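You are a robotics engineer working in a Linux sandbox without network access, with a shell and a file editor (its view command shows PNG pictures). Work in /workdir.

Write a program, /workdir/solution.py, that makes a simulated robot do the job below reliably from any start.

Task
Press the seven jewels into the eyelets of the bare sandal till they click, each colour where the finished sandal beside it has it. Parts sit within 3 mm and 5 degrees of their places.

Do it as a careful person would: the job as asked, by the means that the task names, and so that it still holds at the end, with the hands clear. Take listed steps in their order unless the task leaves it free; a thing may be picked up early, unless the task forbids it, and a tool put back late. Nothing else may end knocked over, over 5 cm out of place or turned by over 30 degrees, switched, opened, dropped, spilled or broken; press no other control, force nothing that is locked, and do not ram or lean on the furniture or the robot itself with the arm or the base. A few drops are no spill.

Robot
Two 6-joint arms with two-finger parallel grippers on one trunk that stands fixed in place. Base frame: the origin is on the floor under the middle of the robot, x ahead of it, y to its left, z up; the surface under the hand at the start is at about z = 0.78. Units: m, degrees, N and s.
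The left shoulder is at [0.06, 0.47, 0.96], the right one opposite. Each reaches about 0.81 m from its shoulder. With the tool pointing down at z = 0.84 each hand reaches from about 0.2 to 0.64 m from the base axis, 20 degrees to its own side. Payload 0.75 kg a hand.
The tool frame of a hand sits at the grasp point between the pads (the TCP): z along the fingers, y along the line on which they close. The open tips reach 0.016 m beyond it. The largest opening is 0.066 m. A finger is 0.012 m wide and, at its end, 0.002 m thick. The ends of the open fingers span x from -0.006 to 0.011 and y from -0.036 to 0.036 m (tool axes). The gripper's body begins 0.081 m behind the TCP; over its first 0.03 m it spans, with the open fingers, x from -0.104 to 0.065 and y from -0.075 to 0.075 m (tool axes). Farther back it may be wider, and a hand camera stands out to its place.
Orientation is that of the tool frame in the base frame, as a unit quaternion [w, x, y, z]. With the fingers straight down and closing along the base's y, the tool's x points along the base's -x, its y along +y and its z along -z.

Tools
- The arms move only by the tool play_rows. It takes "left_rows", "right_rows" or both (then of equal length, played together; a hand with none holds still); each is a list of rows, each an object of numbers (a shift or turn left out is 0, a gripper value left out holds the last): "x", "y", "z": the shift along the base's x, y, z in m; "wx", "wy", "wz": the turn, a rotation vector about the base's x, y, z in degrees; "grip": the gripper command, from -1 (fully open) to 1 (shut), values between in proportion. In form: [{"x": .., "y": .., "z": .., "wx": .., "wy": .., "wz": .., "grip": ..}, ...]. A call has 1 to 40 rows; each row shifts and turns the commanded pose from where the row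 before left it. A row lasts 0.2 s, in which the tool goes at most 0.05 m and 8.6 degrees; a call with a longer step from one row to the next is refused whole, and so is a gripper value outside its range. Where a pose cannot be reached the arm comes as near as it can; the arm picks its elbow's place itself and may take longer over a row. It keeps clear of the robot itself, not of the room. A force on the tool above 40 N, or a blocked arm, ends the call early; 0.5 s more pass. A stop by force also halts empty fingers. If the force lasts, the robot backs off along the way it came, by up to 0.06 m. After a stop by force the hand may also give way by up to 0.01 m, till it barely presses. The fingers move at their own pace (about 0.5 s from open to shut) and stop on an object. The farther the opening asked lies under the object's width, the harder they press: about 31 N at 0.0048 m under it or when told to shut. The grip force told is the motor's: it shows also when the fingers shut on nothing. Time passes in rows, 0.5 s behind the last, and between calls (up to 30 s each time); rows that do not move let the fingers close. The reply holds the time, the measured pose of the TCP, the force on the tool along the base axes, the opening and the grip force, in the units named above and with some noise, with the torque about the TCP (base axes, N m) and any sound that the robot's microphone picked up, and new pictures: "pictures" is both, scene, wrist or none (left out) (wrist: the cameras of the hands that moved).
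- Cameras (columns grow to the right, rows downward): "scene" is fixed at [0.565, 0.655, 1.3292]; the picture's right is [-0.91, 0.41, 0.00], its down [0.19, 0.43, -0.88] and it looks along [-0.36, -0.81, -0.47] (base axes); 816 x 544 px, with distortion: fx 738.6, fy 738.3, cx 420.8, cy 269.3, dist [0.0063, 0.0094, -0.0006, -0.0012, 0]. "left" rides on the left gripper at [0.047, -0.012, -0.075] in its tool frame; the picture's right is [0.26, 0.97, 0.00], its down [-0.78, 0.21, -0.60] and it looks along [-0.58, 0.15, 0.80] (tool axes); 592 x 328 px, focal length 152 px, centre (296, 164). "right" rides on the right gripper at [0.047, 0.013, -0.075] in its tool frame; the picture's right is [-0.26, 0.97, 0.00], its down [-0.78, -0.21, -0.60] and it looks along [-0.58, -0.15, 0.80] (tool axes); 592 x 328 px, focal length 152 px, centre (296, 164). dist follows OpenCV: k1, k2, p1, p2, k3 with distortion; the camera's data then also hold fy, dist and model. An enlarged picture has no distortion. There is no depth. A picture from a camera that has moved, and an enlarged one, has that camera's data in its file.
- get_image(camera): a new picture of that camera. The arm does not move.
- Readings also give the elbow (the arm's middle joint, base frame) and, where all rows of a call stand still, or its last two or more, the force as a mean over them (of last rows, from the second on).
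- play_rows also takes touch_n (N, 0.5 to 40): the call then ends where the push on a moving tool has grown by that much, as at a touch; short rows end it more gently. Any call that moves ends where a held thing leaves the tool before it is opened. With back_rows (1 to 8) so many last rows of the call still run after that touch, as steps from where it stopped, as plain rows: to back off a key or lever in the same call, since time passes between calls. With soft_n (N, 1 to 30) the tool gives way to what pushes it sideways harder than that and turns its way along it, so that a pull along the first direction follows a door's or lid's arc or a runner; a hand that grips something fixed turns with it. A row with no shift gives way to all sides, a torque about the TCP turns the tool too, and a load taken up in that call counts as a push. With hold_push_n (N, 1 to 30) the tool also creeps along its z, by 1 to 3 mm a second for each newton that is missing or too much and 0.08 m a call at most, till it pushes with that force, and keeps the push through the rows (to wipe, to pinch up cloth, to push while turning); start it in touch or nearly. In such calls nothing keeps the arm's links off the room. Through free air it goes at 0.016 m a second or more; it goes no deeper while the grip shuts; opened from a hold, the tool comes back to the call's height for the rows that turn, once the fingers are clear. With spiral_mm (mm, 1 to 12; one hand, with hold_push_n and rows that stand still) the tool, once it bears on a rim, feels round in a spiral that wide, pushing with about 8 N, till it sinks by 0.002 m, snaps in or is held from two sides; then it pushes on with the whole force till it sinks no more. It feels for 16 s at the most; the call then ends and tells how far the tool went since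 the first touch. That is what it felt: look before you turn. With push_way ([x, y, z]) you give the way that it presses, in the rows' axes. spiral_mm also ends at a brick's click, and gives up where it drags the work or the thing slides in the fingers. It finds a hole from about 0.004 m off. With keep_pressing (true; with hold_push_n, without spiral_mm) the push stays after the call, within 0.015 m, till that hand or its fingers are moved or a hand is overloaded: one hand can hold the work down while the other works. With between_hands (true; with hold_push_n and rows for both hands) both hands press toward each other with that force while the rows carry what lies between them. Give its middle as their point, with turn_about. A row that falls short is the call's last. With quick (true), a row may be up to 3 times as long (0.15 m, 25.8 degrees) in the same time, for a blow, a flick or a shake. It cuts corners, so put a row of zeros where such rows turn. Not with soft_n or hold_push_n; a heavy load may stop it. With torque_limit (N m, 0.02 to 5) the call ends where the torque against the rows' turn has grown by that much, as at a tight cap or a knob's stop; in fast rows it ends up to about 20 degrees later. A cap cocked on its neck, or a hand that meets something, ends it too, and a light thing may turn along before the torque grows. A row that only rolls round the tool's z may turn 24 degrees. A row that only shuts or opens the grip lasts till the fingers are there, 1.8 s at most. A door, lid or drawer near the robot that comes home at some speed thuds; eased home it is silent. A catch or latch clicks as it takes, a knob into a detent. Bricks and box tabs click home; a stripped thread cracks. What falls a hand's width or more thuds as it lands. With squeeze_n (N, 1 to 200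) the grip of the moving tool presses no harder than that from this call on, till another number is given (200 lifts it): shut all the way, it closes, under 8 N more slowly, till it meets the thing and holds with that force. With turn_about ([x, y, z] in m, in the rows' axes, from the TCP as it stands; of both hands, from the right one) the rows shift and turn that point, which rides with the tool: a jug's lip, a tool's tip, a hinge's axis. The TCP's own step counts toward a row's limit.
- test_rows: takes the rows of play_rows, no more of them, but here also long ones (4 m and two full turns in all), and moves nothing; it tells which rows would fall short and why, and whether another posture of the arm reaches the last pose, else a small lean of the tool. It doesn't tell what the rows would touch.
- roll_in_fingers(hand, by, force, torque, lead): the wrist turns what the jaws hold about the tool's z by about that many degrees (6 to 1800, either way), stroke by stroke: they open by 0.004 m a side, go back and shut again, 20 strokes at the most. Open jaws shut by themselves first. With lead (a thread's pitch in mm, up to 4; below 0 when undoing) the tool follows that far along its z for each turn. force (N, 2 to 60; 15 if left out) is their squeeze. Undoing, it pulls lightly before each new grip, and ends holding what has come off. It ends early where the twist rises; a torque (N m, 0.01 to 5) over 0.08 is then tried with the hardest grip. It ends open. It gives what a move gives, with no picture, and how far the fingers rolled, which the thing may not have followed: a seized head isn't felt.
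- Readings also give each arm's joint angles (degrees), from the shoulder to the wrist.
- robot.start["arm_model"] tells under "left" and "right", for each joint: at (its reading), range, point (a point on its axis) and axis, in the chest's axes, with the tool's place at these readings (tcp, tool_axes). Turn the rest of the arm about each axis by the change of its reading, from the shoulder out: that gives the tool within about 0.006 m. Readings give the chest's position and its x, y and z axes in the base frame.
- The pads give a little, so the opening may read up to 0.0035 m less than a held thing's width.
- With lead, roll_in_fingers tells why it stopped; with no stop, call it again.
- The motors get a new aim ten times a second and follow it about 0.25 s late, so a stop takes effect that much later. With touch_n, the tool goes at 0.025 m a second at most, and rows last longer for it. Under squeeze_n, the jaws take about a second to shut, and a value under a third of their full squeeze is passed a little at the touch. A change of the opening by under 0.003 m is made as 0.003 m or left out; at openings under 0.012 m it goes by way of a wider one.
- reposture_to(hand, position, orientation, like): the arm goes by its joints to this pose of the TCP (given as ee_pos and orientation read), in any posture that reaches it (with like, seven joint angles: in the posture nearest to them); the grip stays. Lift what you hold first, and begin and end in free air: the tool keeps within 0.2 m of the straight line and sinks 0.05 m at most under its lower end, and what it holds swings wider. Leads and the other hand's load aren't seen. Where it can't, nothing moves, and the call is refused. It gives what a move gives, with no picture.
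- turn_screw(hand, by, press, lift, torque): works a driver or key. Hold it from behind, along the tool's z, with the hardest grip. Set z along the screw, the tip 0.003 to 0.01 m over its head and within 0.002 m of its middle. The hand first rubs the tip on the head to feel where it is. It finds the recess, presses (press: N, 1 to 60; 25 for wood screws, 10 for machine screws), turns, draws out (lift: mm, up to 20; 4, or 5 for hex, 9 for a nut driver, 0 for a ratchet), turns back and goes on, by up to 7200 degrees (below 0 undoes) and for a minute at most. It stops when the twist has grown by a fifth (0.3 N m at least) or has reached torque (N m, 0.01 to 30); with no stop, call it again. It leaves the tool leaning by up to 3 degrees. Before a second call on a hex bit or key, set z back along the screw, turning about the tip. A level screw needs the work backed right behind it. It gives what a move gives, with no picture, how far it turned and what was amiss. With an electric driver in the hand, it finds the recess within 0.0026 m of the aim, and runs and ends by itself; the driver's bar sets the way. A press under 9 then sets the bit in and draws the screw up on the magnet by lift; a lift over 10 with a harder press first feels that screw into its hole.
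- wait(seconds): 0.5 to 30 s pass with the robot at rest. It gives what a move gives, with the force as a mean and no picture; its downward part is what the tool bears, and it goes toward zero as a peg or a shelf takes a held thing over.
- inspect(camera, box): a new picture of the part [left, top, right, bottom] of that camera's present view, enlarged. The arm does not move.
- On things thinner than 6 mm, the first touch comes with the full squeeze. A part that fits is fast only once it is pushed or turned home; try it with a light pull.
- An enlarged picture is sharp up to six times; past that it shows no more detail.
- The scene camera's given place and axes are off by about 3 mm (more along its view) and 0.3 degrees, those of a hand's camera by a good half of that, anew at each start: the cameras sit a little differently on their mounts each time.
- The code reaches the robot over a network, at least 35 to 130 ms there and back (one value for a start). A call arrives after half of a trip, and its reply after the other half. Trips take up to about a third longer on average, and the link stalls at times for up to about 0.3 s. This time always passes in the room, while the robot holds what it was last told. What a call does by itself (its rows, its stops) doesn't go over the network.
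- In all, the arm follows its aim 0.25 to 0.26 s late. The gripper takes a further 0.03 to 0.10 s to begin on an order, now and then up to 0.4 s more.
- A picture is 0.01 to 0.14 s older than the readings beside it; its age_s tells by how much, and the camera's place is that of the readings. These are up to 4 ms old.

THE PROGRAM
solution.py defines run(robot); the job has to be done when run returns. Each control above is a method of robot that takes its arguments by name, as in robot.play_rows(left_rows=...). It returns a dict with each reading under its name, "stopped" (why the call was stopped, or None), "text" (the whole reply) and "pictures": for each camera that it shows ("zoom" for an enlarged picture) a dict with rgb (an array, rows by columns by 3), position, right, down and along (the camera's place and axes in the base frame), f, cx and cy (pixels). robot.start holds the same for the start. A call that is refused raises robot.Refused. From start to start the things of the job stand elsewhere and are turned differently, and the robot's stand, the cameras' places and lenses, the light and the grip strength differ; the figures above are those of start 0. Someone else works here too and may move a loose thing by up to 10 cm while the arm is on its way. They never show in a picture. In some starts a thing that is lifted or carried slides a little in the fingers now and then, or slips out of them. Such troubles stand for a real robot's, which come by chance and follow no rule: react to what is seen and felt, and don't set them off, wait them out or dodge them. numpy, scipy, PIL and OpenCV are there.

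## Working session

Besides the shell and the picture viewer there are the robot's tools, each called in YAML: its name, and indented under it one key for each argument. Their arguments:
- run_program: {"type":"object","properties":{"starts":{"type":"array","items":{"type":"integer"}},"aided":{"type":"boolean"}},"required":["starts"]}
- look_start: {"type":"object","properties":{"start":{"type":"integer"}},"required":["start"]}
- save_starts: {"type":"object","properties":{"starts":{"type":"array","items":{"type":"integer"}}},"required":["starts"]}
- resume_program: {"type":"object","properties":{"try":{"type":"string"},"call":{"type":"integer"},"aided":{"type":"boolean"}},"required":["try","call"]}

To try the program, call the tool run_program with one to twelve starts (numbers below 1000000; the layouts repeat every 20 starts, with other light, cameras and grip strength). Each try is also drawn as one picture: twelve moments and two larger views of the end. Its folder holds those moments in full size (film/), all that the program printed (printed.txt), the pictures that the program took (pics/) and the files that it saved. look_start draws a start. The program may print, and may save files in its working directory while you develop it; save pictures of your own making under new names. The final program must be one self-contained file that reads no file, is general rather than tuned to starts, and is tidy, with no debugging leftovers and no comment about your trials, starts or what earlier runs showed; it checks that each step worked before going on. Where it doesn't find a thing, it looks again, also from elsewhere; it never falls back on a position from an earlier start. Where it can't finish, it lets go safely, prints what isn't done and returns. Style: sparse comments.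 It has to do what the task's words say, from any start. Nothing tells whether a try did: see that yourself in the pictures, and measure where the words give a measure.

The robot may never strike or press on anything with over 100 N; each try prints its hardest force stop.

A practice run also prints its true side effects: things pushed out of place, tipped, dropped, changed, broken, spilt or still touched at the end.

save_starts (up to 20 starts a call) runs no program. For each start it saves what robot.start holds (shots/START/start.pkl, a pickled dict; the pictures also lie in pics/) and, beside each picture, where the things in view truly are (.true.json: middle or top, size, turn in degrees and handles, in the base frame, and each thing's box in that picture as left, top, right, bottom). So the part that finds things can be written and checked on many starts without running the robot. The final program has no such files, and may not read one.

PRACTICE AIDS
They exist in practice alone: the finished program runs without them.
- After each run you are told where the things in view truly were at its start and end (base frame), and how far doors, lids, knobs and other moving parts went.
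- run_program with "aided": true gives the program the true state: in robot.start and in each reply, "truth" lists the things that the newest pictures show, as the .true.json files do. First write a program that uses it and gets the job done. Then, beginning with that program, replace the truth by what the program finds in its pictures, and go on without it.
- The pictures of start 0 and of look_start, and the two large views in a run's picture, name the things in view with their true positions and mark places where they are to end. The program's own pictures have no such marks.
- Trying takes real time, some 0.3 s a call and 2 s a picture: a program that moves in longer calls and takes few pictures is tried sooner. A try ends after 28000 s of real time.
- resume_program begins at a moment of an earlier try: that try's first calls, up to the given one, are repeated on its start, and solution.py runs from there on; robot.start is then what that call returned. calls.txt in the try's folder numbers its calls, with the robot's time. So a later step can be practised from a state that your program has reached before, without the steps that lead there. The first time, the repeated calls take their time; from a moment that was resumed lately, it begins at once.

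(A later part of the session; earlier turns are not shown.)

View /workdir/v/sc2.png

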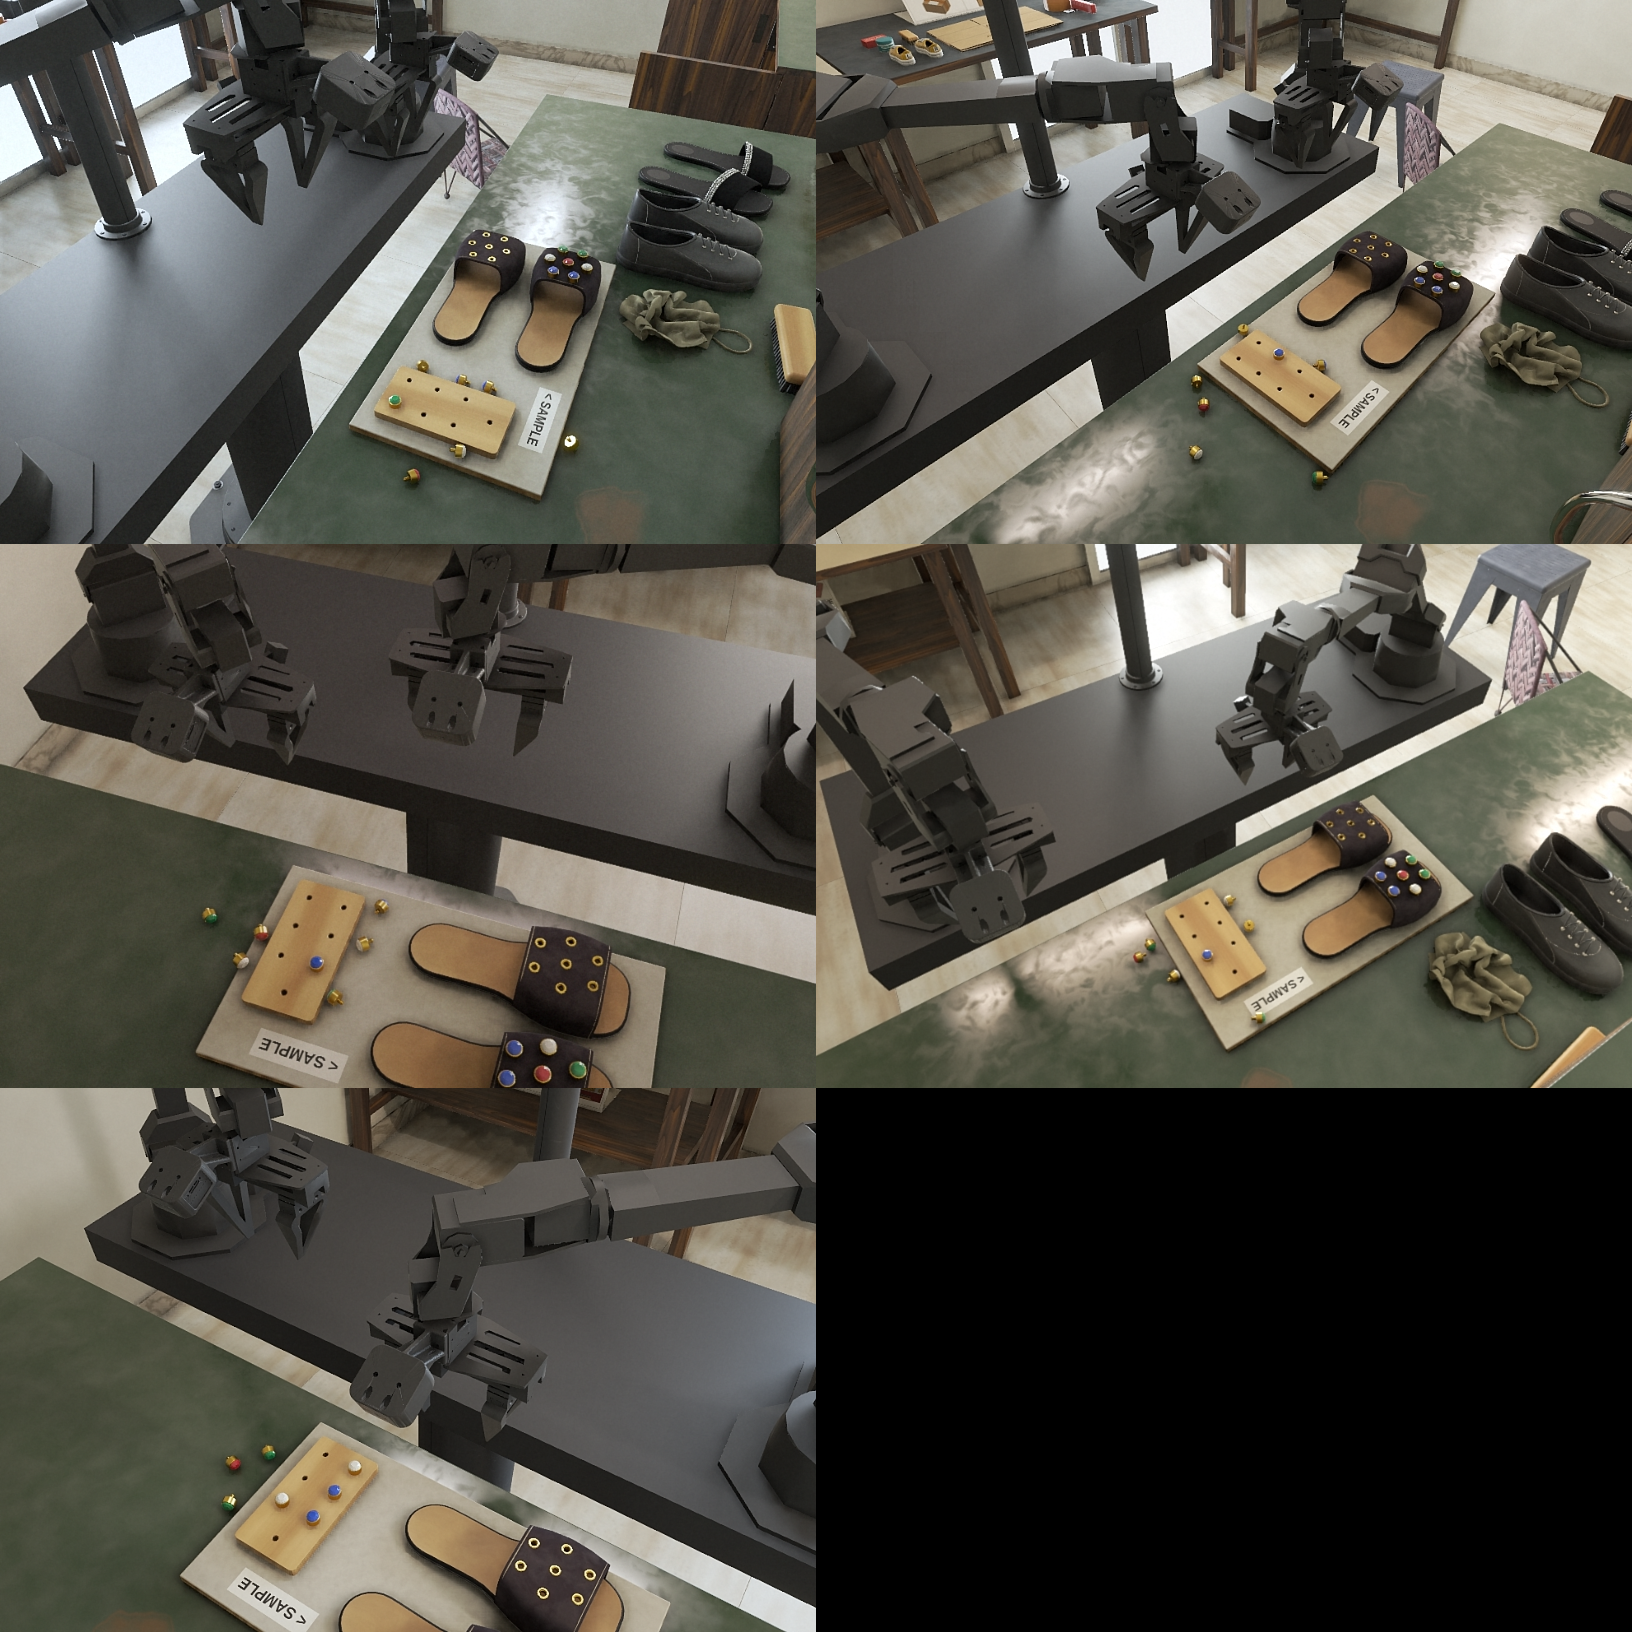

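View /workdir/v/sc3.png

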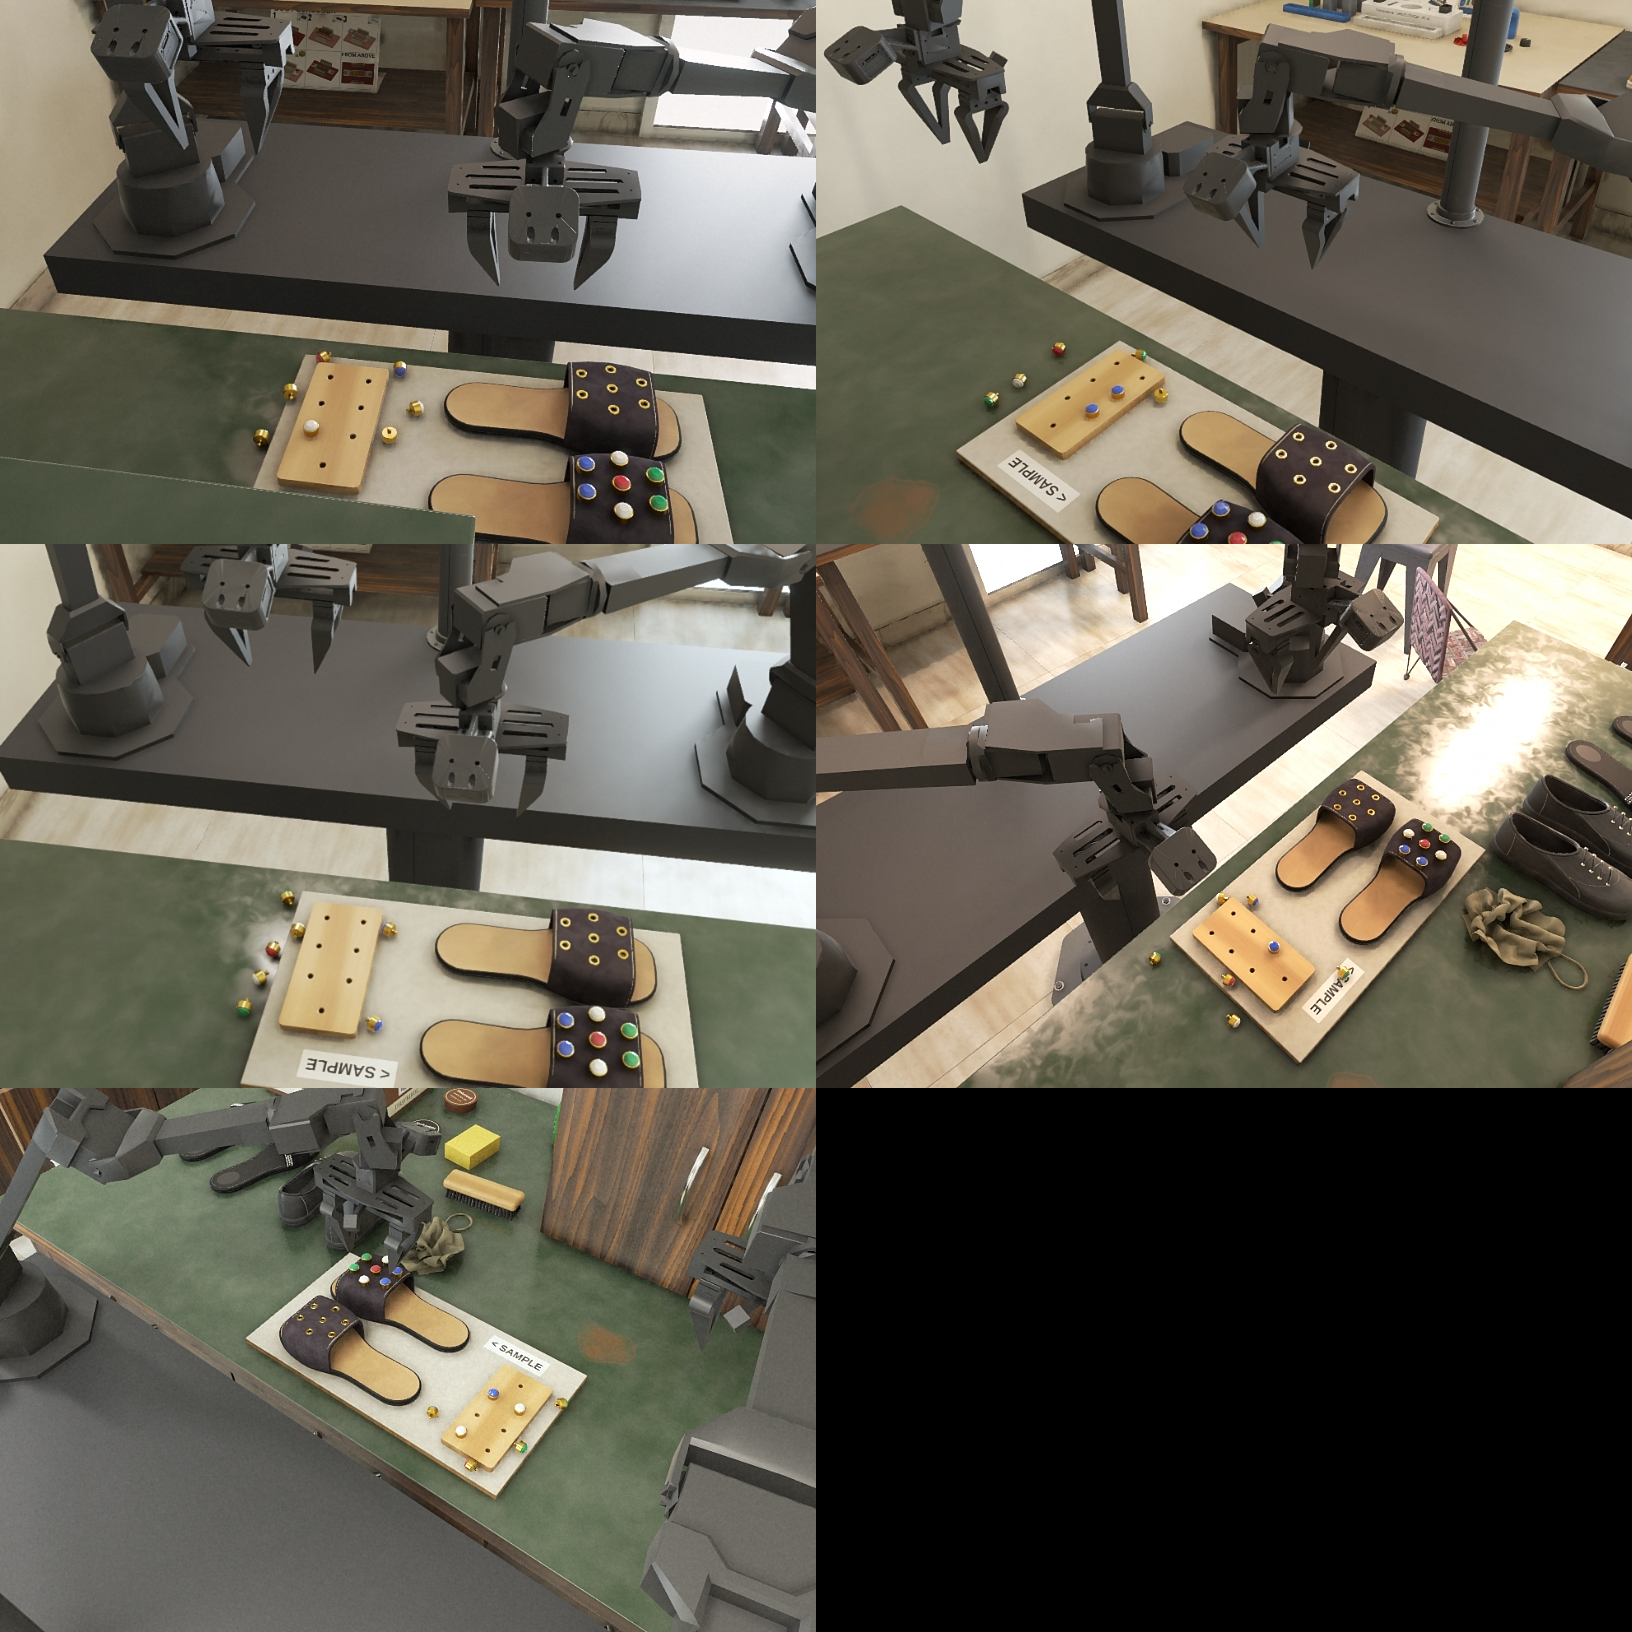

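```bash
cd /workdir; cat > solution.py <<'EOF'
import numpy as np, pickle, time
from scipy.spatial.transform import Rotation as Rot

def quat(q): return Rot.from_quat([q[1],q[2],q[3],q[0]])
DOWN=Rot.from_matrix(np.diag([-1.,1,-1]))
def run(robot):
    s=robot.start
    print(s.keys()); print(s['truth'])
    cmd={h:[np.array(s[h+'_ee_pos']),quat(s[h+'_orientation'])] for h in('left','right')}
    log=[]
    def move(h,p,R,grip=None,**kw):
        p0,R0=cmd[h]
        d=np.array(p)-p0; w=np.degrees((R*R0.inv()).as_rotvec())
        n=int(max(1,np.ceil(np.linalg.norm(d)/0.03),np.ceil(np.linalg.norm(w)/8)))
        row=dict(x=d[0]/n,y=d[1]/n,z=d[2]/n,wx=w[0]/n,wy=w[1]/n,wz=w[2]/n)
        if grip is not None: row['grip']=grip
        r=robot.play_rows(**{h+'_rows':[row]*n+[{}]*2},**kw)
        cmd[h]=[np.array(p),R]
        print(h,'err',np.round((np.array(r[h+'_ee_pos'])-p)*1000,1),np.round(np.degrees((quat(r[h+'_orientation'])*R.inv()).as_rotvec()),1),r[h+'_contact_force'],r['stopped'])
        log.append(r)
        return r
    def zoom(c,box):
        r=robot.inspect(camera=c,box=box); log.append(r)
        print({k:v for k,v in r['pictures']['zoom'].items() if k!='rgb'},r['pictures']['zoom']['rgb'].shape)
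        return r
    r=move('left',[0.40,0.2,0.95],DOWN,pictures='both')
    print(r['text'])
    r=zoom('left',[196,60,396,260]); print(r['text'])
    r=move('left',[0.378,0.22,0.89],DOWN,pictures='both')
    zoom('left',[196,60,396,200])
    zoom('left',[146,40,446,240])
    r=move('left',[0.378,0.22,0.89],DOWN,grip=0.5,pictures='wrist')
    zoom('left',[246,80,346,180])
    r=move('left',[0.378,0.22,0.89],DOWN,grip=1,pictures='wrist')
    zoom('left',[246,80,346,180])
    r=move('left',[0.35,0.3,1.0],DOWN,grip=-1)
    r=move('right',[0.41,-0.05,0.92],DOWN,pictures='both')
    zoom('right',[196,40,396,200])
    r=move('right',[0.41,-0.002,0.84],DOWN,pictures='both')
    zoom('right',[246,80,346,180])
    r=move('right',[0.44,-0.043,0.85],DOWN,pictures='both')
    zoom('right',[246,80,346,180])
    zoom('scene',[200,330,400,440])
    zoom('scene',[210,450,490,544])
    pickle.dump(log,open('log.pkl','wb'))
EOF
```

```text
(no output)
```

run_program:
  starts: [0]
  aided: true

```text
start 0: the program ran to its end; ended at 16 s after 18 calls; force stops 0; side effects: none; picture: runs/002_start0/film.png
truly, at the start (base frame, m): red jewel middle [0.352, -0.156, 0.788], turned -116.0 degrees; white jewel middle [0.409, -0.002, 0.8], turned 77.0 degrees; white jewel middle [0.447, -0.125, 0.8], turned 158.0 degrees; green jewel middle [0.399, -0.143, 0.788], turned -50.0 degrees; green jewel middle [0.525, -0.057, 0.8], turned 44.0 degrees; blue jewel middle [0.303, -0.055, 0.787], turned -9.0 degrees; blue jewel middle [0.44, -0.043, 0.807], turned -90.0 degrees; bare sandal middle [0.378, 0.17, 0.822], turned 90.0 degrees; sandal board middle [0.44, 0.1, 0.792], turned -90.0 degrees; finished sandal middle [0.502, 0.17, 0.829], turned 90.0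 degrees; middle bench drawer middle [0.456, 0.12, 0.662], slid to 0.0 (shut 0.0, open 0.33)
truly, at the end (base frame, m): red jewel middle [0.352, -0.156, 0.788], turned -116.0 degrees; white jewel middle [0.409, -0.002, 0.8], turned 77.0 degrees; white jewel middle [0.447, -0.125, 0.8], turned 158.0 degrees; green jewel middle [0.399, -0.143, 0.788], turned -50.0 degrees; green jewel middle [0.525, -0.057, 0.8], turned 44.0 degrees; blue jewel middle [0.303, -0.055, 0.787], turned -9.0 degrees; blue jewel middle [0.44, -0.043, 0.807], turned -90.0 degrees; sandal board middle [0.44, 0.1, 0.792], turned -90.0 degrees; bare sandal middle [0.378, 0.17, 0.822], turned 90.0 degrees; finished sandal middle [0.502, 0.17, 0.829], turned 90.0 degrees; olive duster middle [0.656, 0.234, 0.793], its own corners [[0.718, 0.296, 0.781], [0.599, 0.275, 0.782], [0.599, 0.204, 0.782], [0.72, 0.198, 0.782]], 36% lying open; school shoe middle [0.671, 0.375, 0.815], turned 4.0 degrees; left small cupboard door middle [0.824, -0.041, 1.002], turned to 0.0 degrees (shut 0.0, open 112.0)
truly, parts that move: middle bench drawer slides from 0 (shut) to 330 (open) mm: 0 at the start, 0 to 0 on the way, 0 at the end; left small cupboard door turns from 0 (shut) to 112 (open) degrees: 0 at the start, 0 to 0 on the way, 0 at the end
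4]), 'along': array([ 0.5645,  0.1588, -0.81  ]), 'f': 356.9, 'cx': 296.0, 'cy': 243.7, 'age_s': 0.049} (328, 592, 3)
{'position': array([0.3292, 0.2096, 0.9635]), 'right': array([-0.2549,  0.9669,  0.0119]), 'down': array([0.7851, 0.1998, 0.5864]), 'along': array([ 0.5645,  0.1588, -0.81  ]), 'f': 249.9, 'cx': 296.0, 'cy': 203.4, 'age_s': 0.05} (328, 592, 3)
left err [-2.7  2.5 -3.4] [0.2 0.7 0.1] [8.8, -7.1, -2.1] None
{'position': array([0.3284, 0.2101, 0.9629]), 'right': array([-0.2551,  0.9669,  0.0089]), 'down': array([0.7832, 0.2013, 0.5883]), 'along': array([ 0.5671,  0.1571, -0.8086]), 'f': 499.7, 'cx': 296.0, 'cy': 275.5, 'age_s': 0.035} (328, 592, 3)
left err [-3.   2.7 -3.2] [0.3 0.8 0.1] [1.0, -1.2, -4.4] None
{'position': array([0.3282, 0.2103, 0.9632]), 'right': array([-0.2552,  0.9669,  0.0099]), 'down': array([0.7839, 0.2009, 0.5876]), 'along': array([ 0.5661,  0.1577, -0.8091]), 'f': 499.7, 'cx': 296.0, 'cy': 275.5, 'age_s': 0.039} (328, 592, 3)
left err [-1.3  0.7 -2.2] [-0.1  0.7 -0.1] [2.4, -1.8, -5.4] None
right err [-2.4 -0.3 -1.1] [-0.1 -0.1  0.3] [-10.9, -13.3, -1.9] None
{'position': array([ 0.3603, -0.0378,  0.9946]), 'right': array([0.2539, 0.9673, 0.0011]), 'down': array([ 0.7753, -0.2042,  0.5977]), 'along': array([ 0.5783, -0.151 , -0.8017]), 'f': 312.3, 'cx': 296.0, 'cy': 254.2, 'age_s': 0.033} (328, 592, 3)
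right err [-1.4 -3.5 -1.9] [-0.2  0.   0.3] [-11.6, -16.4, 0.1] None
{'position': array([0.3613, 0.007 , 0.9138]), 'right': array([ 0.2521,  0.9677, -0.0015]), 'down': array([ 0.7768, -0.2015,  0.5967]), 'along': array([ 0.5771, -0.1516, -0.8025]), 'f': 499.7, 'cx': 296.0, 'cy': 275.5, 'age_s': 0.026} (328, 592, 3)
right err [ -1.9  -5.5 -17. ] [-1.1  1.1 -0.2] [15.4, 16.8, -3.3] None
{'position': array([ 0.3921, -0.0341,  0.9098]), 'right': array([ 0.2623,  0.9648, -0.0229]), 'down': array([ 0.7859, -0.1998,  0.5852]), 'along': array([ 0.56  , -0.1714, -0.8106]), 'f': 499.7, 'cx': 296.0, 'cy': 275.5, 'age_s': 0.03} (328, 592, 3)
{'position': array([0.565 , 0.655 , 1.3292]), 'right': array([-0.9109,  0.4126,  0.    ]), 'down': array([ 0.1929,  0.4258, -0.884 ]), 'along': array([-0.3648, -0.8053, -0.4674]), 'f': 3017.4, 'cx': 900.5, 'cy': -202.0, 'age_s': 0.042} (542, 816, 3)
{'position': array([0.565 , 0.655 , 1.3292]), 'right': array([-0.9109,  0.4126,  0.    ]), 'down': array([ 0.1929,  0.4258, -0.884 ]), 'along': array([-0.3648, -0.8053, -0.4674]), 'f': 2155.1, 'cx': 613.7, 'cy': -274.0, 'age_s': 0.076} (542, 816, 3)
```

```bash
cd /workdir; ls -R runs/002_start0 | head -100; head -c 6000 runs/002_start0/printed.txt; cat runs/002_start0/calls.txt
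```

```text
runs/002_start0:
calls.txt
film
film.png
log.pkl
pics
printed.txt
solution.py

runs/002_start0/film:
00_0s.png
01_2s.png
02_2s.png
03_4s.png
04_9s.png
05_9s.png
06_12s.png
07_12s.png
08_14s.png
09_15s.png
10_15s.png
11_16s.png

runs/002_start0/pics:
000_left.json
000_left.png
000_right.json
000_right.png
000_scene.json
000_scene.png
001_left.json
001_left.png
001_scene.json
001_scene.png
002_zoom.json
002_zoom.png
003_left.json
003_left.png
003_scene.json
003_scene.png
004_zoom.json
004_zoom.png
005_zoom.json
005_zoom.png
006_left.json
006_left.png
007_zoom.json
007_zoom.png
008_left.json
008_left.png
009_zoom.json
009_zoom.png
012_right.json
012_right.png
012_scene.json
012_scene.png
013_zoom.json
013_zoom.png
014_right.json
014_right.png
014_scene.json
014_scene.png
015_zoom.json
015_zoom.png
016_right.json
016_right.png
016_scene.json
016_scene.png
017_zoom.json
017_zoom.png
018_zoom.json
018_zoom.png
019_zoom.json
019_zoom.png
dict_keys(['stopped', 'text', 'time', 'left_ee_pos', 'left_orientation', 'left_contact_force', 'left_moment', 'left_gripper_width', 'left_finger_force', 'left_joint angles', 'left_elbow', 'right_ee_pos', 'right_orientation', 'right_contact_force', 'right_moment', 'right_gripper_width', 'right_finger_force', 'right_joint angles', 'right_elbow', 'chest position', 'chest axes', 'truth', 'pictures', 'arm_model'])
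[{'name': 'red jewel', 'centre': [0.352, -0.156, 0.788], 'size': [0.016, 0.016, 0.019], 'yaw': -116.0, 'tilt': 90, 'foot_top_z': [0.78, 0.796]}, {'name': 'white jewel', 'centre': [0.409, -0.002, 0.8], 'size': [0.016, 0.016, 0.019], 'yaw': 77.0, 'tilt': 90, 'foot_top_z': [0.791, 0.809]}, {'name': 'white jewel', 'centre': [0.447, -0.125, 0.8], 'size': [0.016, 0.016, 0.019], 'yaw': 158.0, 'tilt': 90, 'foot_top_z': [0.791, 0.809]}, {'name': 'green jewel', 'centre': [0.399, -0.143, 0.788], 'size': [0.016, 0.016, 0.019], 'yaw': -50.0, 'tilt': 90, 'foot_top_z': [0.78, 0.796]}, {'name': 'green jewel', 'centre': [0.525, -0.057, 0.8], 'size': [0.016, 0.016, 0.019], 'yaw': 44.0, 'tilt': 90, 'foot_top_z': [0.791, 0.809]}, {'name': 'blue jewel', 'centre': [0.303, -0.055, 0.787], 'size': [0.016, 0.016, 0.019], 'yaw': -9.0, 'tilt': 50, 'foot_top_z': [0.774, 0.801]}, {'name': 'blue jewel', 'centre': [0.44, -0.043, 0.807], 'size': [0.016, 0.016, 0.019], 'yaw': -90.0, 'tilt': 0, 'foot_top_z': [0.797, 0.816]}, {'name': 'bare sandal', 'centre': [0.378, 0.17, 0.822], 'size': [0.25, 0.103, 0.061], 'yaw': 90.0, 'tilt': 0, 'foot_top_z': [0.792, 0.853]}, {'name': 'sandal board', 'centre': [0.44, 0.1, 0.792], 'size': [0.46, 0.25, 0.024], 'yaw': -90.0, 'tilt': 0, 'foot_top_z': [0.78, 0.804]}, {'name': 'finished sandal', 'centre': [0.502, 0.17, 0.829], 'size': [0.25, 0.103, 0.073], 'yaw': 90.0, 'tilt': 0, 'foot_top_z': [0.792, 0.865]}, {'name': 'middle bench drawer', 'centre': [0.456, 0.12, 0.662], 'handles': [[0.269, 0.12, 0.677]], 'moves': 'slides', 'axis': [-1.0, 0.0, 0.0], 'now': 0.0, 'shut_open': [0.0, 0.33]}]
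left err [0.  1.8 5.6] [-0.5 -0.2  0.2] [1.8, -1.0, 4.0] None
time: 2.4
left_ee_pos: [0.4, 0.2018, 0.9556]
left_orientation: [0.002, -0.002, 1.0, -0.004]
left_contact_force: [1.8, -1.0, 4.0]
left_mean force: [0.95, -0.45, 3.78]
left_moment: [0.29, 0.18, -0.01]
left_gripper_width: 0.066
left_finger_force: 0.1
left_joint angles: [38.2, 16.3, 0.0, 88.3, 0.3, 75.1, 38.3]
left_elbow: [0.1711, 0.3831, 1.2311]
right_ee_pos: [0.3216, -0.146, 1.0507]
right_orientation: [-0.004, -0.002, 1.0, -0.007]
right_contact_force: [2.0, 2.0, 1.2]
right_mean force: [2.15, 2.43, 1.68]
right_moment: [-0.03, 0.09, 0.01]
right_gripper_width: 0.066
right_finger_force: 0.0
right_joint angles: [51.1, 11.8, 0.0, 76.4, -0.1, 92.7, 50.9]
right_elbow: [0.135, -0.377, 1.241]
left joints allow a turn about the tool's z of: [210.0, -130.0]
chest position: [-0.0001, -0.0, 0.96]
chest axes: [[1.0, 0.0, 0.0], [0.0, 1.0, 0.0], [0.0, 0.0, 1.0]]
{'position': array([0.3521, 0.1899, 1.0316]), 'right': array([-0.2589,  0.9659, -0.0054]), 'down': array([0.7738, 0.2107, 0.5973]), 'along': array([ 0.5781,  0.1505, -0.8019]), 'f': 249.9, 'cx': 296.0, 'cy': 170.6, 'age_s': 0.054} (328, 592, 3)
1.64 times; it has an f, cx and cy of its own
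left err [-2.   2.1 -2.8] [0.3 0.9 0.1] [8.6, -6.4, -1.6] None
{'position': array([0.3292, 0.2096, 0.9635]), 'right': array([-0.2548,  0.9669,  0.0119]), 'down': array([0.7851, 0.1998, 0.5864]), 'along': array([ 0.5645,  0.1588, -0.81  ]), 'f': 356.9, 'cx': 296.0, 'cy': 243.7, 'age_s': 0.049} (328, 592, 3)
{'position': array([0.3292, 0.2096, 0.9635]), 'right': array([-0.2549,  0.9669,  0.0119]), 'down': array([0.7851, 0.1998, 0.5864]), 'along': array([ 0.5645,  0.1588, -0.81  ]), 'f': 249.9, 'cx': 296.0, 'cy': 203.4, 'age_s': 0.05} (328, 592, 3)
left err [-2.7  2.5 -3.4] [0.2 0.7 0.1] [8.8, -7.1, -2.1] None
{'position': array([0.3284, 0.2101, 0.9629]), 'right': array([-0.2551,  0.9669,  0.0089]), 'down': array([0.7832, 0.2013, 0.5883]), 'along': array([ 0.5671,  0.1571, -0.8086]), 'f': 499.7, 'cx': 296.0, 'cy': 275.5, 'age_s': 0.035} (328, 592, 3)
left err [-3.   2.7 -3.2] [0.3 0.8 0.1] [1.0, -1.2, -4.4] None
{'position': array([0.3282, 0.2103, 0.9632]), 'right': array([-0.2552,  0.9669,  0.0099]), 'down': array([0.7839, 0.2009, 0.5876]), 'along': array([ 0.5661,  0.1577, -0.8091]), 'f': 499.7, 'cx': 296.0, 'cy': 275.5, 'age_s': 0.039} (328, 592, 3)
left err [-1.3  0.7 -2.2] [-0.1  0.7 -0.1] [2.4, -1.8, -5.4] None
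right err [-2.4 -0.3 -1.1] [-0.1 -0.1  0.3] [-10.9, -13.3, -1.9] None
{'position': array([ 0.3603, -0.0378,  0.9946]), 'right': array([0.2539, 0.9673, 0.0011]), 'down': array([ 0.7753, -0.2042,  0.5977]), 'along': array([ 0.5783, -0.151 , -0.8017]), 'f': 312.3, 'cx': 296.0, 'cy': 254.2, 'age_s': 0.033} (328, 592, 3)
right err [-1.4 -3.5 -1.9] [-0.2  0.   0.3] [-11.6, -16.4, 0.1] None
{'position': array([0.3613, 0.007 , 0.9138]), 'right': array([ 0.2521,  0.9677, -0.0015]), 'down': array([ 0.7768, -0.2015,  0.5967]), 'along': array([ 0.5771, -0.1516, -0.8025]), 'f': 499.7, 'cx': 296.0, 'cy': 275.5, 'age_s': 0.026} (328, 592, 3)
right err [ -1.9  -5.5 -17. ] [-1.1  1.1 -0.2] [15.4, 16.8, -3.3] None
{'position': array([ 0.3921, -0.0341,  0.9098]), 'right': array([ 0.2623,  0.9648, -0.0229]), 'down': array([ 0.7859, -0.1998,  0.5852]), 'along': array([ 0.56  , -0.1714, -0.8106]), 'f': 499.7, 'cx': 296.0, 'cy': 275.5, 'age_s': 0.03} (328, 592, 3)
{'position': array([0.565 , 0.655 , 1.3292]), 'right': array([-0.9109,  0.4126,  0.    ]), 'down': array([ 0.1929,  0.4258, -0.884 ]), 'along': array([-0.3648, -0.8053, -0.4674]), 'f': 3017.4, 'cx': 900.5, 'cy': -202.0, 'age_s': 0.042} (542, 816, 3)
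{'position': array([0.565 , 0.655 , 1.3292]), 'right': array([-0.9109,  0.4126,  0.    ]), 'down': array([ 0.1929,  0.4258, -0.884 ]), 'along': array([-0.3648, -0.8053, -0.4674]), 'f': 2155.1, 'cx': 613.7, 'cy': -274.0, 'age_s': 0.076} (542, 816, 3)
1 2.4 s play_rows
2 2.5 s inspect
3 4.1 s play_rows
4 4.2 s inspect
5 4.3 s inspect
6 5.9 s play_rows
7 6.0 s inspect
8 7.3 s play_rows
9 7.5 s inspect
10 9.4 s play_rows
11 11.8 s play_rows
12 12.0 s inspect
13 13.8 s play_rows
14 13.9 s inspect
15 15.3 s play_rows
16 15.4 s inspect
17 15.5 s inspect
18 15.6 s inspect
```

View /workdir/runs/002_start0/film.png

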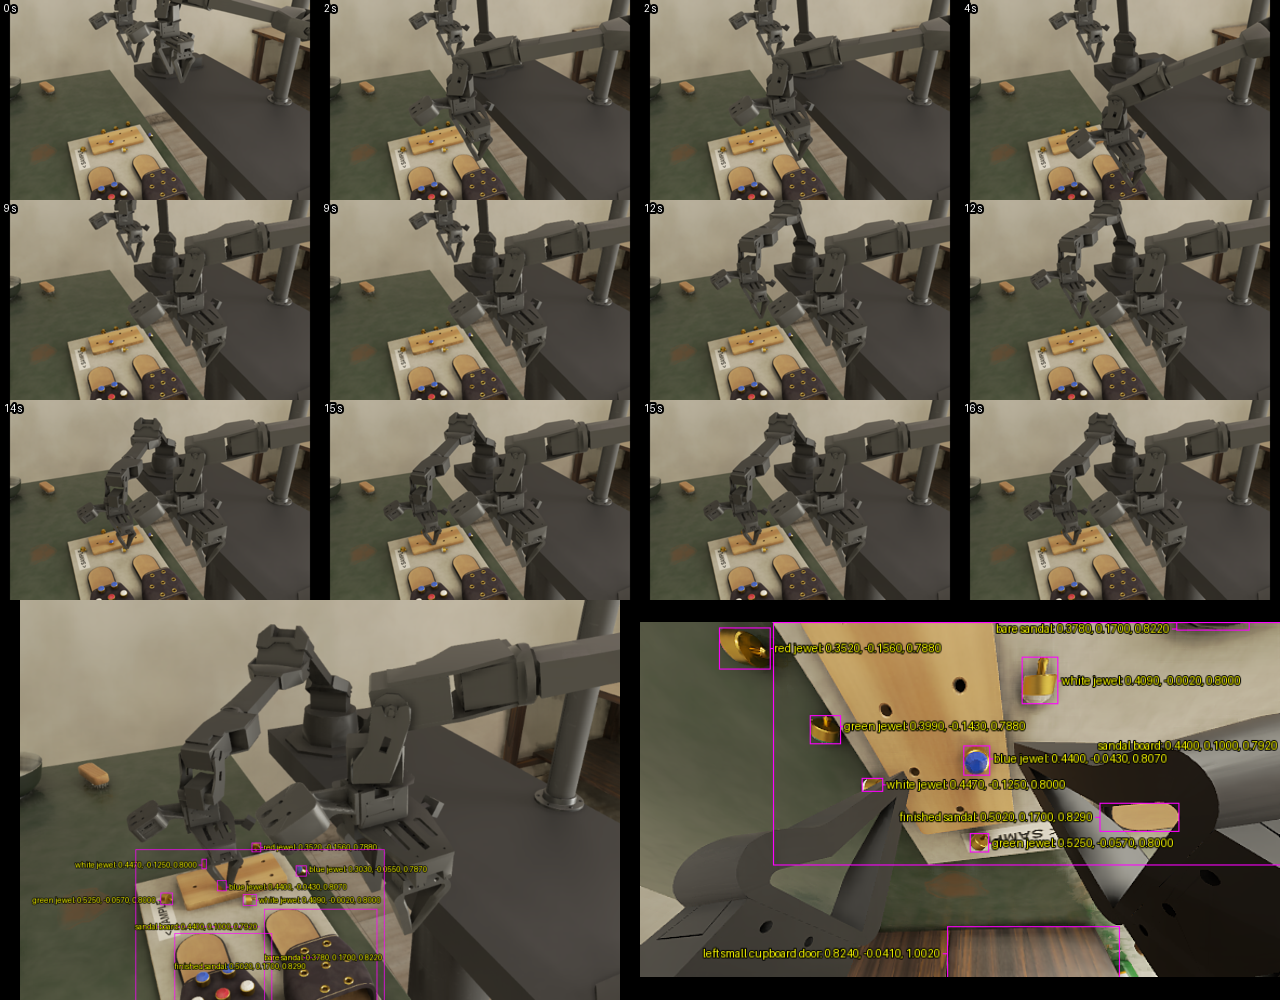

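```bash
cd /workdir; cat > mont.py <<'EOF'
import sys
from PIL import Image, ImageDraw
def mont(out,files,cols=2,scale=1.0):
    ims=[Image.open(f).convert('RGB') for f in files]
    ims=[i.resize((int(i.width*scale),int(i.height*scale))) for i in ims]
    w=max(i.width for i in ims);h=max(i.height for i in ims)
    W=Image.new('RGB',(w*cols,h*((len(ims)+cols-1)//cols)))
    for k,(i,f) in enumerate(zip(ims,files)):
        ImageDraw.Draw(i).text((3,3),f.split('/')[-1],fill=(255,0,255))
        W.paste(i,((k%cols)*w,(k//cols)*h))
    W.save(out)
if __name__=='__main__':
    mont('/workdir/v/m.png',sys.argv[3:],int(sys.argv[1]),float(sys.argv[2]))
EOF
cd runs/002_start0/pics; python3 /workdir/mont.py 2 1 001_left.png 002_zoom.png 003_left.png 005_zoom.png 007_zoom.png 009_zoom.png 013_zoom.png 015_zoom.png 016_right.png 017_zoom.png
```

```text
(no output)
```

View /workdir/v/m.png

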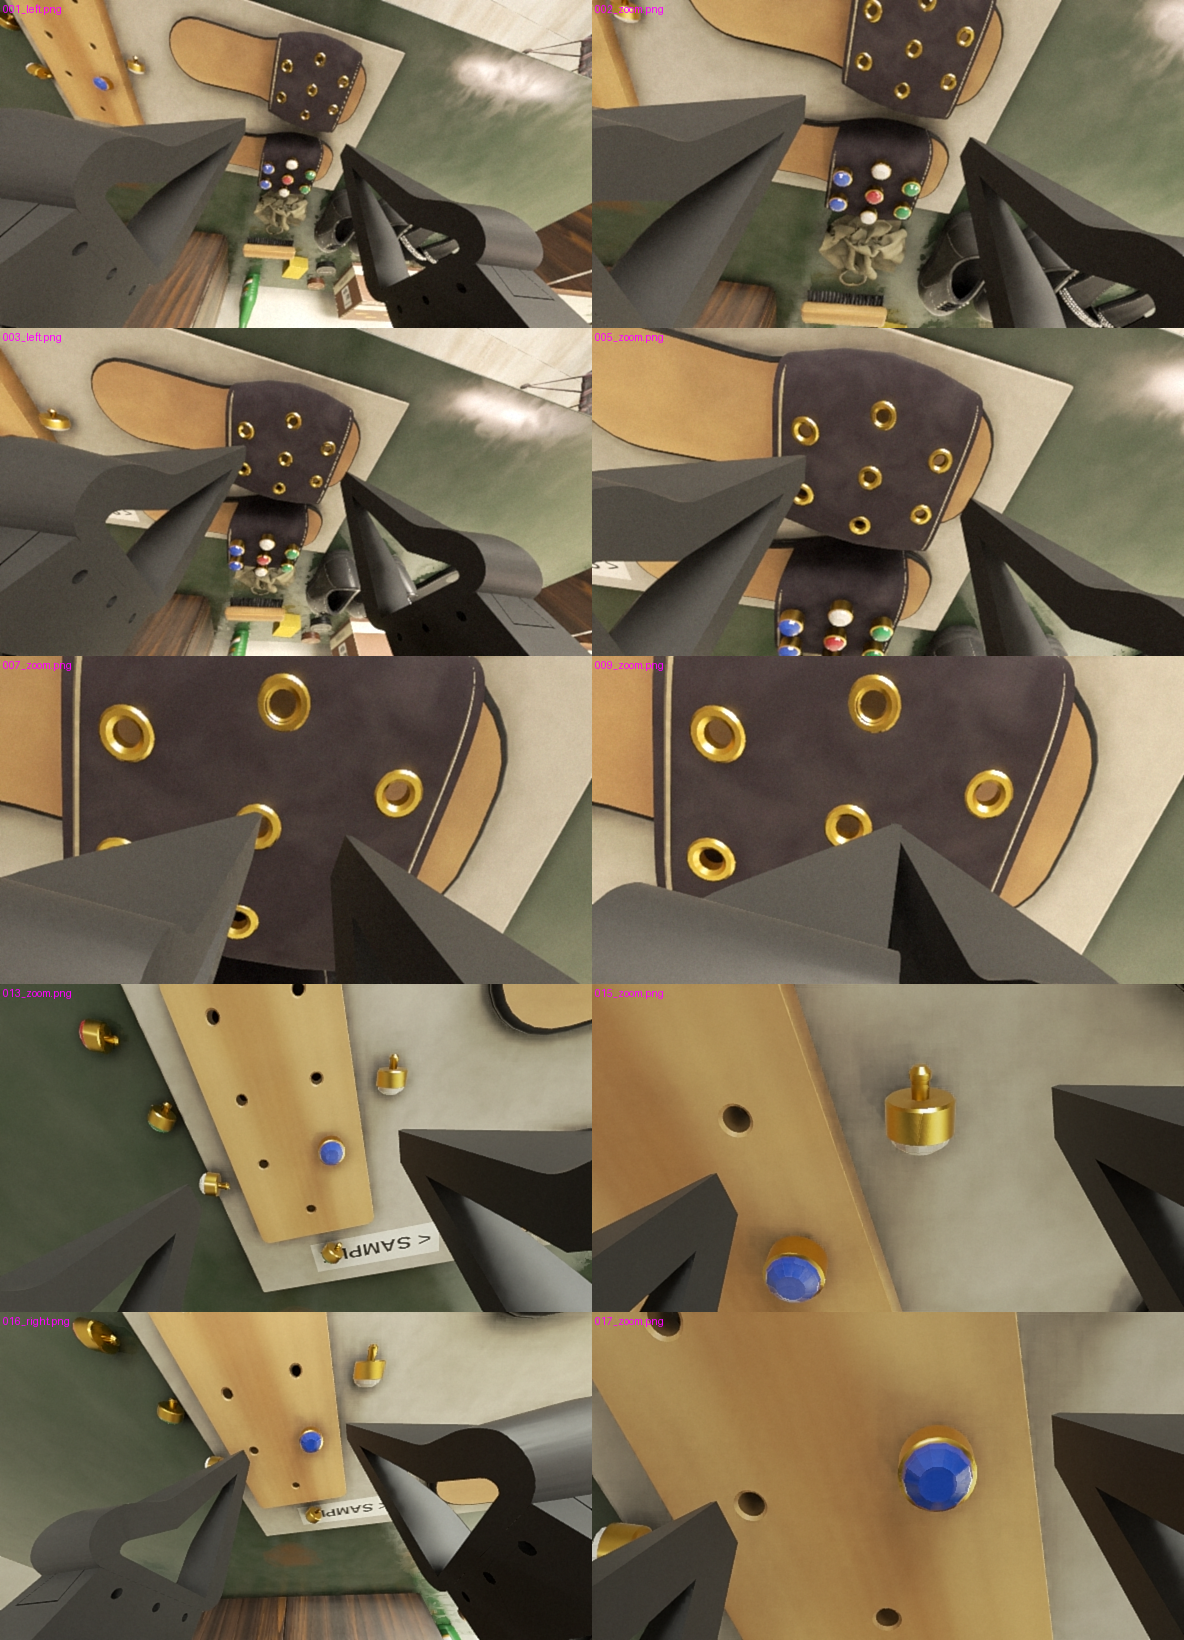

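```bash
cd /workdir; pip list 2>/dev/null | head -40; cat > exlib.py <<'EOF'
import numpy as np, pickle, time
from scipy.spatial.transform import Rotation as Rot
np.set_printoptions(precision=4,suppress=True,linewidth=200)
def quat(q): return Rot.from_quat([q[1],q[2],q[3],q[0]])
DOWN=Rot.from_matrix(np.diag([-1.,1,-1]))
def rz(d): return Rot.from_euler('z',d,degrees=True)
class Ex:
    def __init__(s,robot):
        s.robot=robot; st=robot.start; s.last=st
        s.cmd={h:[np.array(st[h+'_ee_pos']),quat(st[h+'_orientation'])] for h in('left','right')}
        s.log=[]; s.rec('start',st)
    def rec(s,tag,r):
        d={k:v for k,v in r.items() if k!='pictures'}
        d['pictures']={c:{k:v for k,v in p.items()} for c,p in (r.get('pictures') or {}).items()}
        d['tag']=tag; d['cmd']={h:(c[0].copy(),c[1].as_matrix()) for h,c in s.cmd.items()}
        s.log.append(d)
        if 'left_ee_pos' in r: s.last=r
    def move(s,h,p=None,R=None,grip=None,hold=2,step=0.03,tag='',quiet=False,**kw):
        p0,R0=s.cmd[h]
        p=p0 if p is None else np.array(p); R=R0 if R is None else R
        d=p-p0; w=np.degrees((R*R0.inv()).as_rotvec())
        n=int(max(1,np.ceil(np.linalg.norm(d)/step),np.ceil(np.linalg.norm(w)/8)))
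        row=dict(x=d[0]/n,y=d[1]/n,z=d[2]/n,wx=w[0]/n,wy=w[1]/n,wz=w[2]/n)
        row={k:float(v) for k,v in row.items()}
        if grip is not None: row['grip']=grip
        r=s.robot.play_rows(**{h+'_rows':[row]*n+[{}]*hold},**kw)
        s.cmd[h]=[p,R]
        if not quiet: print(tag,h,'err',np.round((np.array(r[h+'_ee_pos'])-p)*1000,1),np.round(np.degrees((quat(r[h+'_orientation'])*R.inv()).as_rotvec()),1),r[h+'_contact_force'],r[h+'_gripper_width'],r['stopped'])
        s.rec(tag,r)
        return r
    def zoom(s,c,box,tag='zoom'):
        r=s.robot.inspect(camera=c,box=[int(b) for b in box]); s.rec(tag,r)
        return r['pictures']['zoom']
    def save(s): pickle.dump(s.log,open('log.pkl','wb'))
EOF
cat > e1.py <<'EOF'
def run(robot):
    e=Ex(robot)
    e.move('left',[0.3,0.45,1.0],DOWN)
    for c in ([0.40,-0.14,0.87],[0.44,-0.043,0.88]):
        c=np.array(c)
        e.move('right',c,DOWN,tag='go')
        for k in range(3):
            r=robot.wait(seconds=2); e.rec('wait',r); print('wait',np.array(r['right_ee_pos'])-c, r['right_contact_force'])
        for ax in range(3):
            for v in [1,2,3,4,6,8,10,8,6,4,2,0,-2,-4,-6,-8,-10,-5,0]:
                d=np.zeros(3); d[ax]=v/1000
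                r=e.move('right',c+d,DOWN,tag=f'ax{ax} {v}',quiet=True)
                print(ax,v,np.round((np.array(r['right_ee_pos'])-c)*1000,1),np.round(np.degrees((quat(r['right_orientation'])*DOWN.inv()).as_rotvec()),1),r['right_contact_force'])
    e.save()
EOF
cat exlib.py e1.py > solution.py
```

```text
(no output)
```

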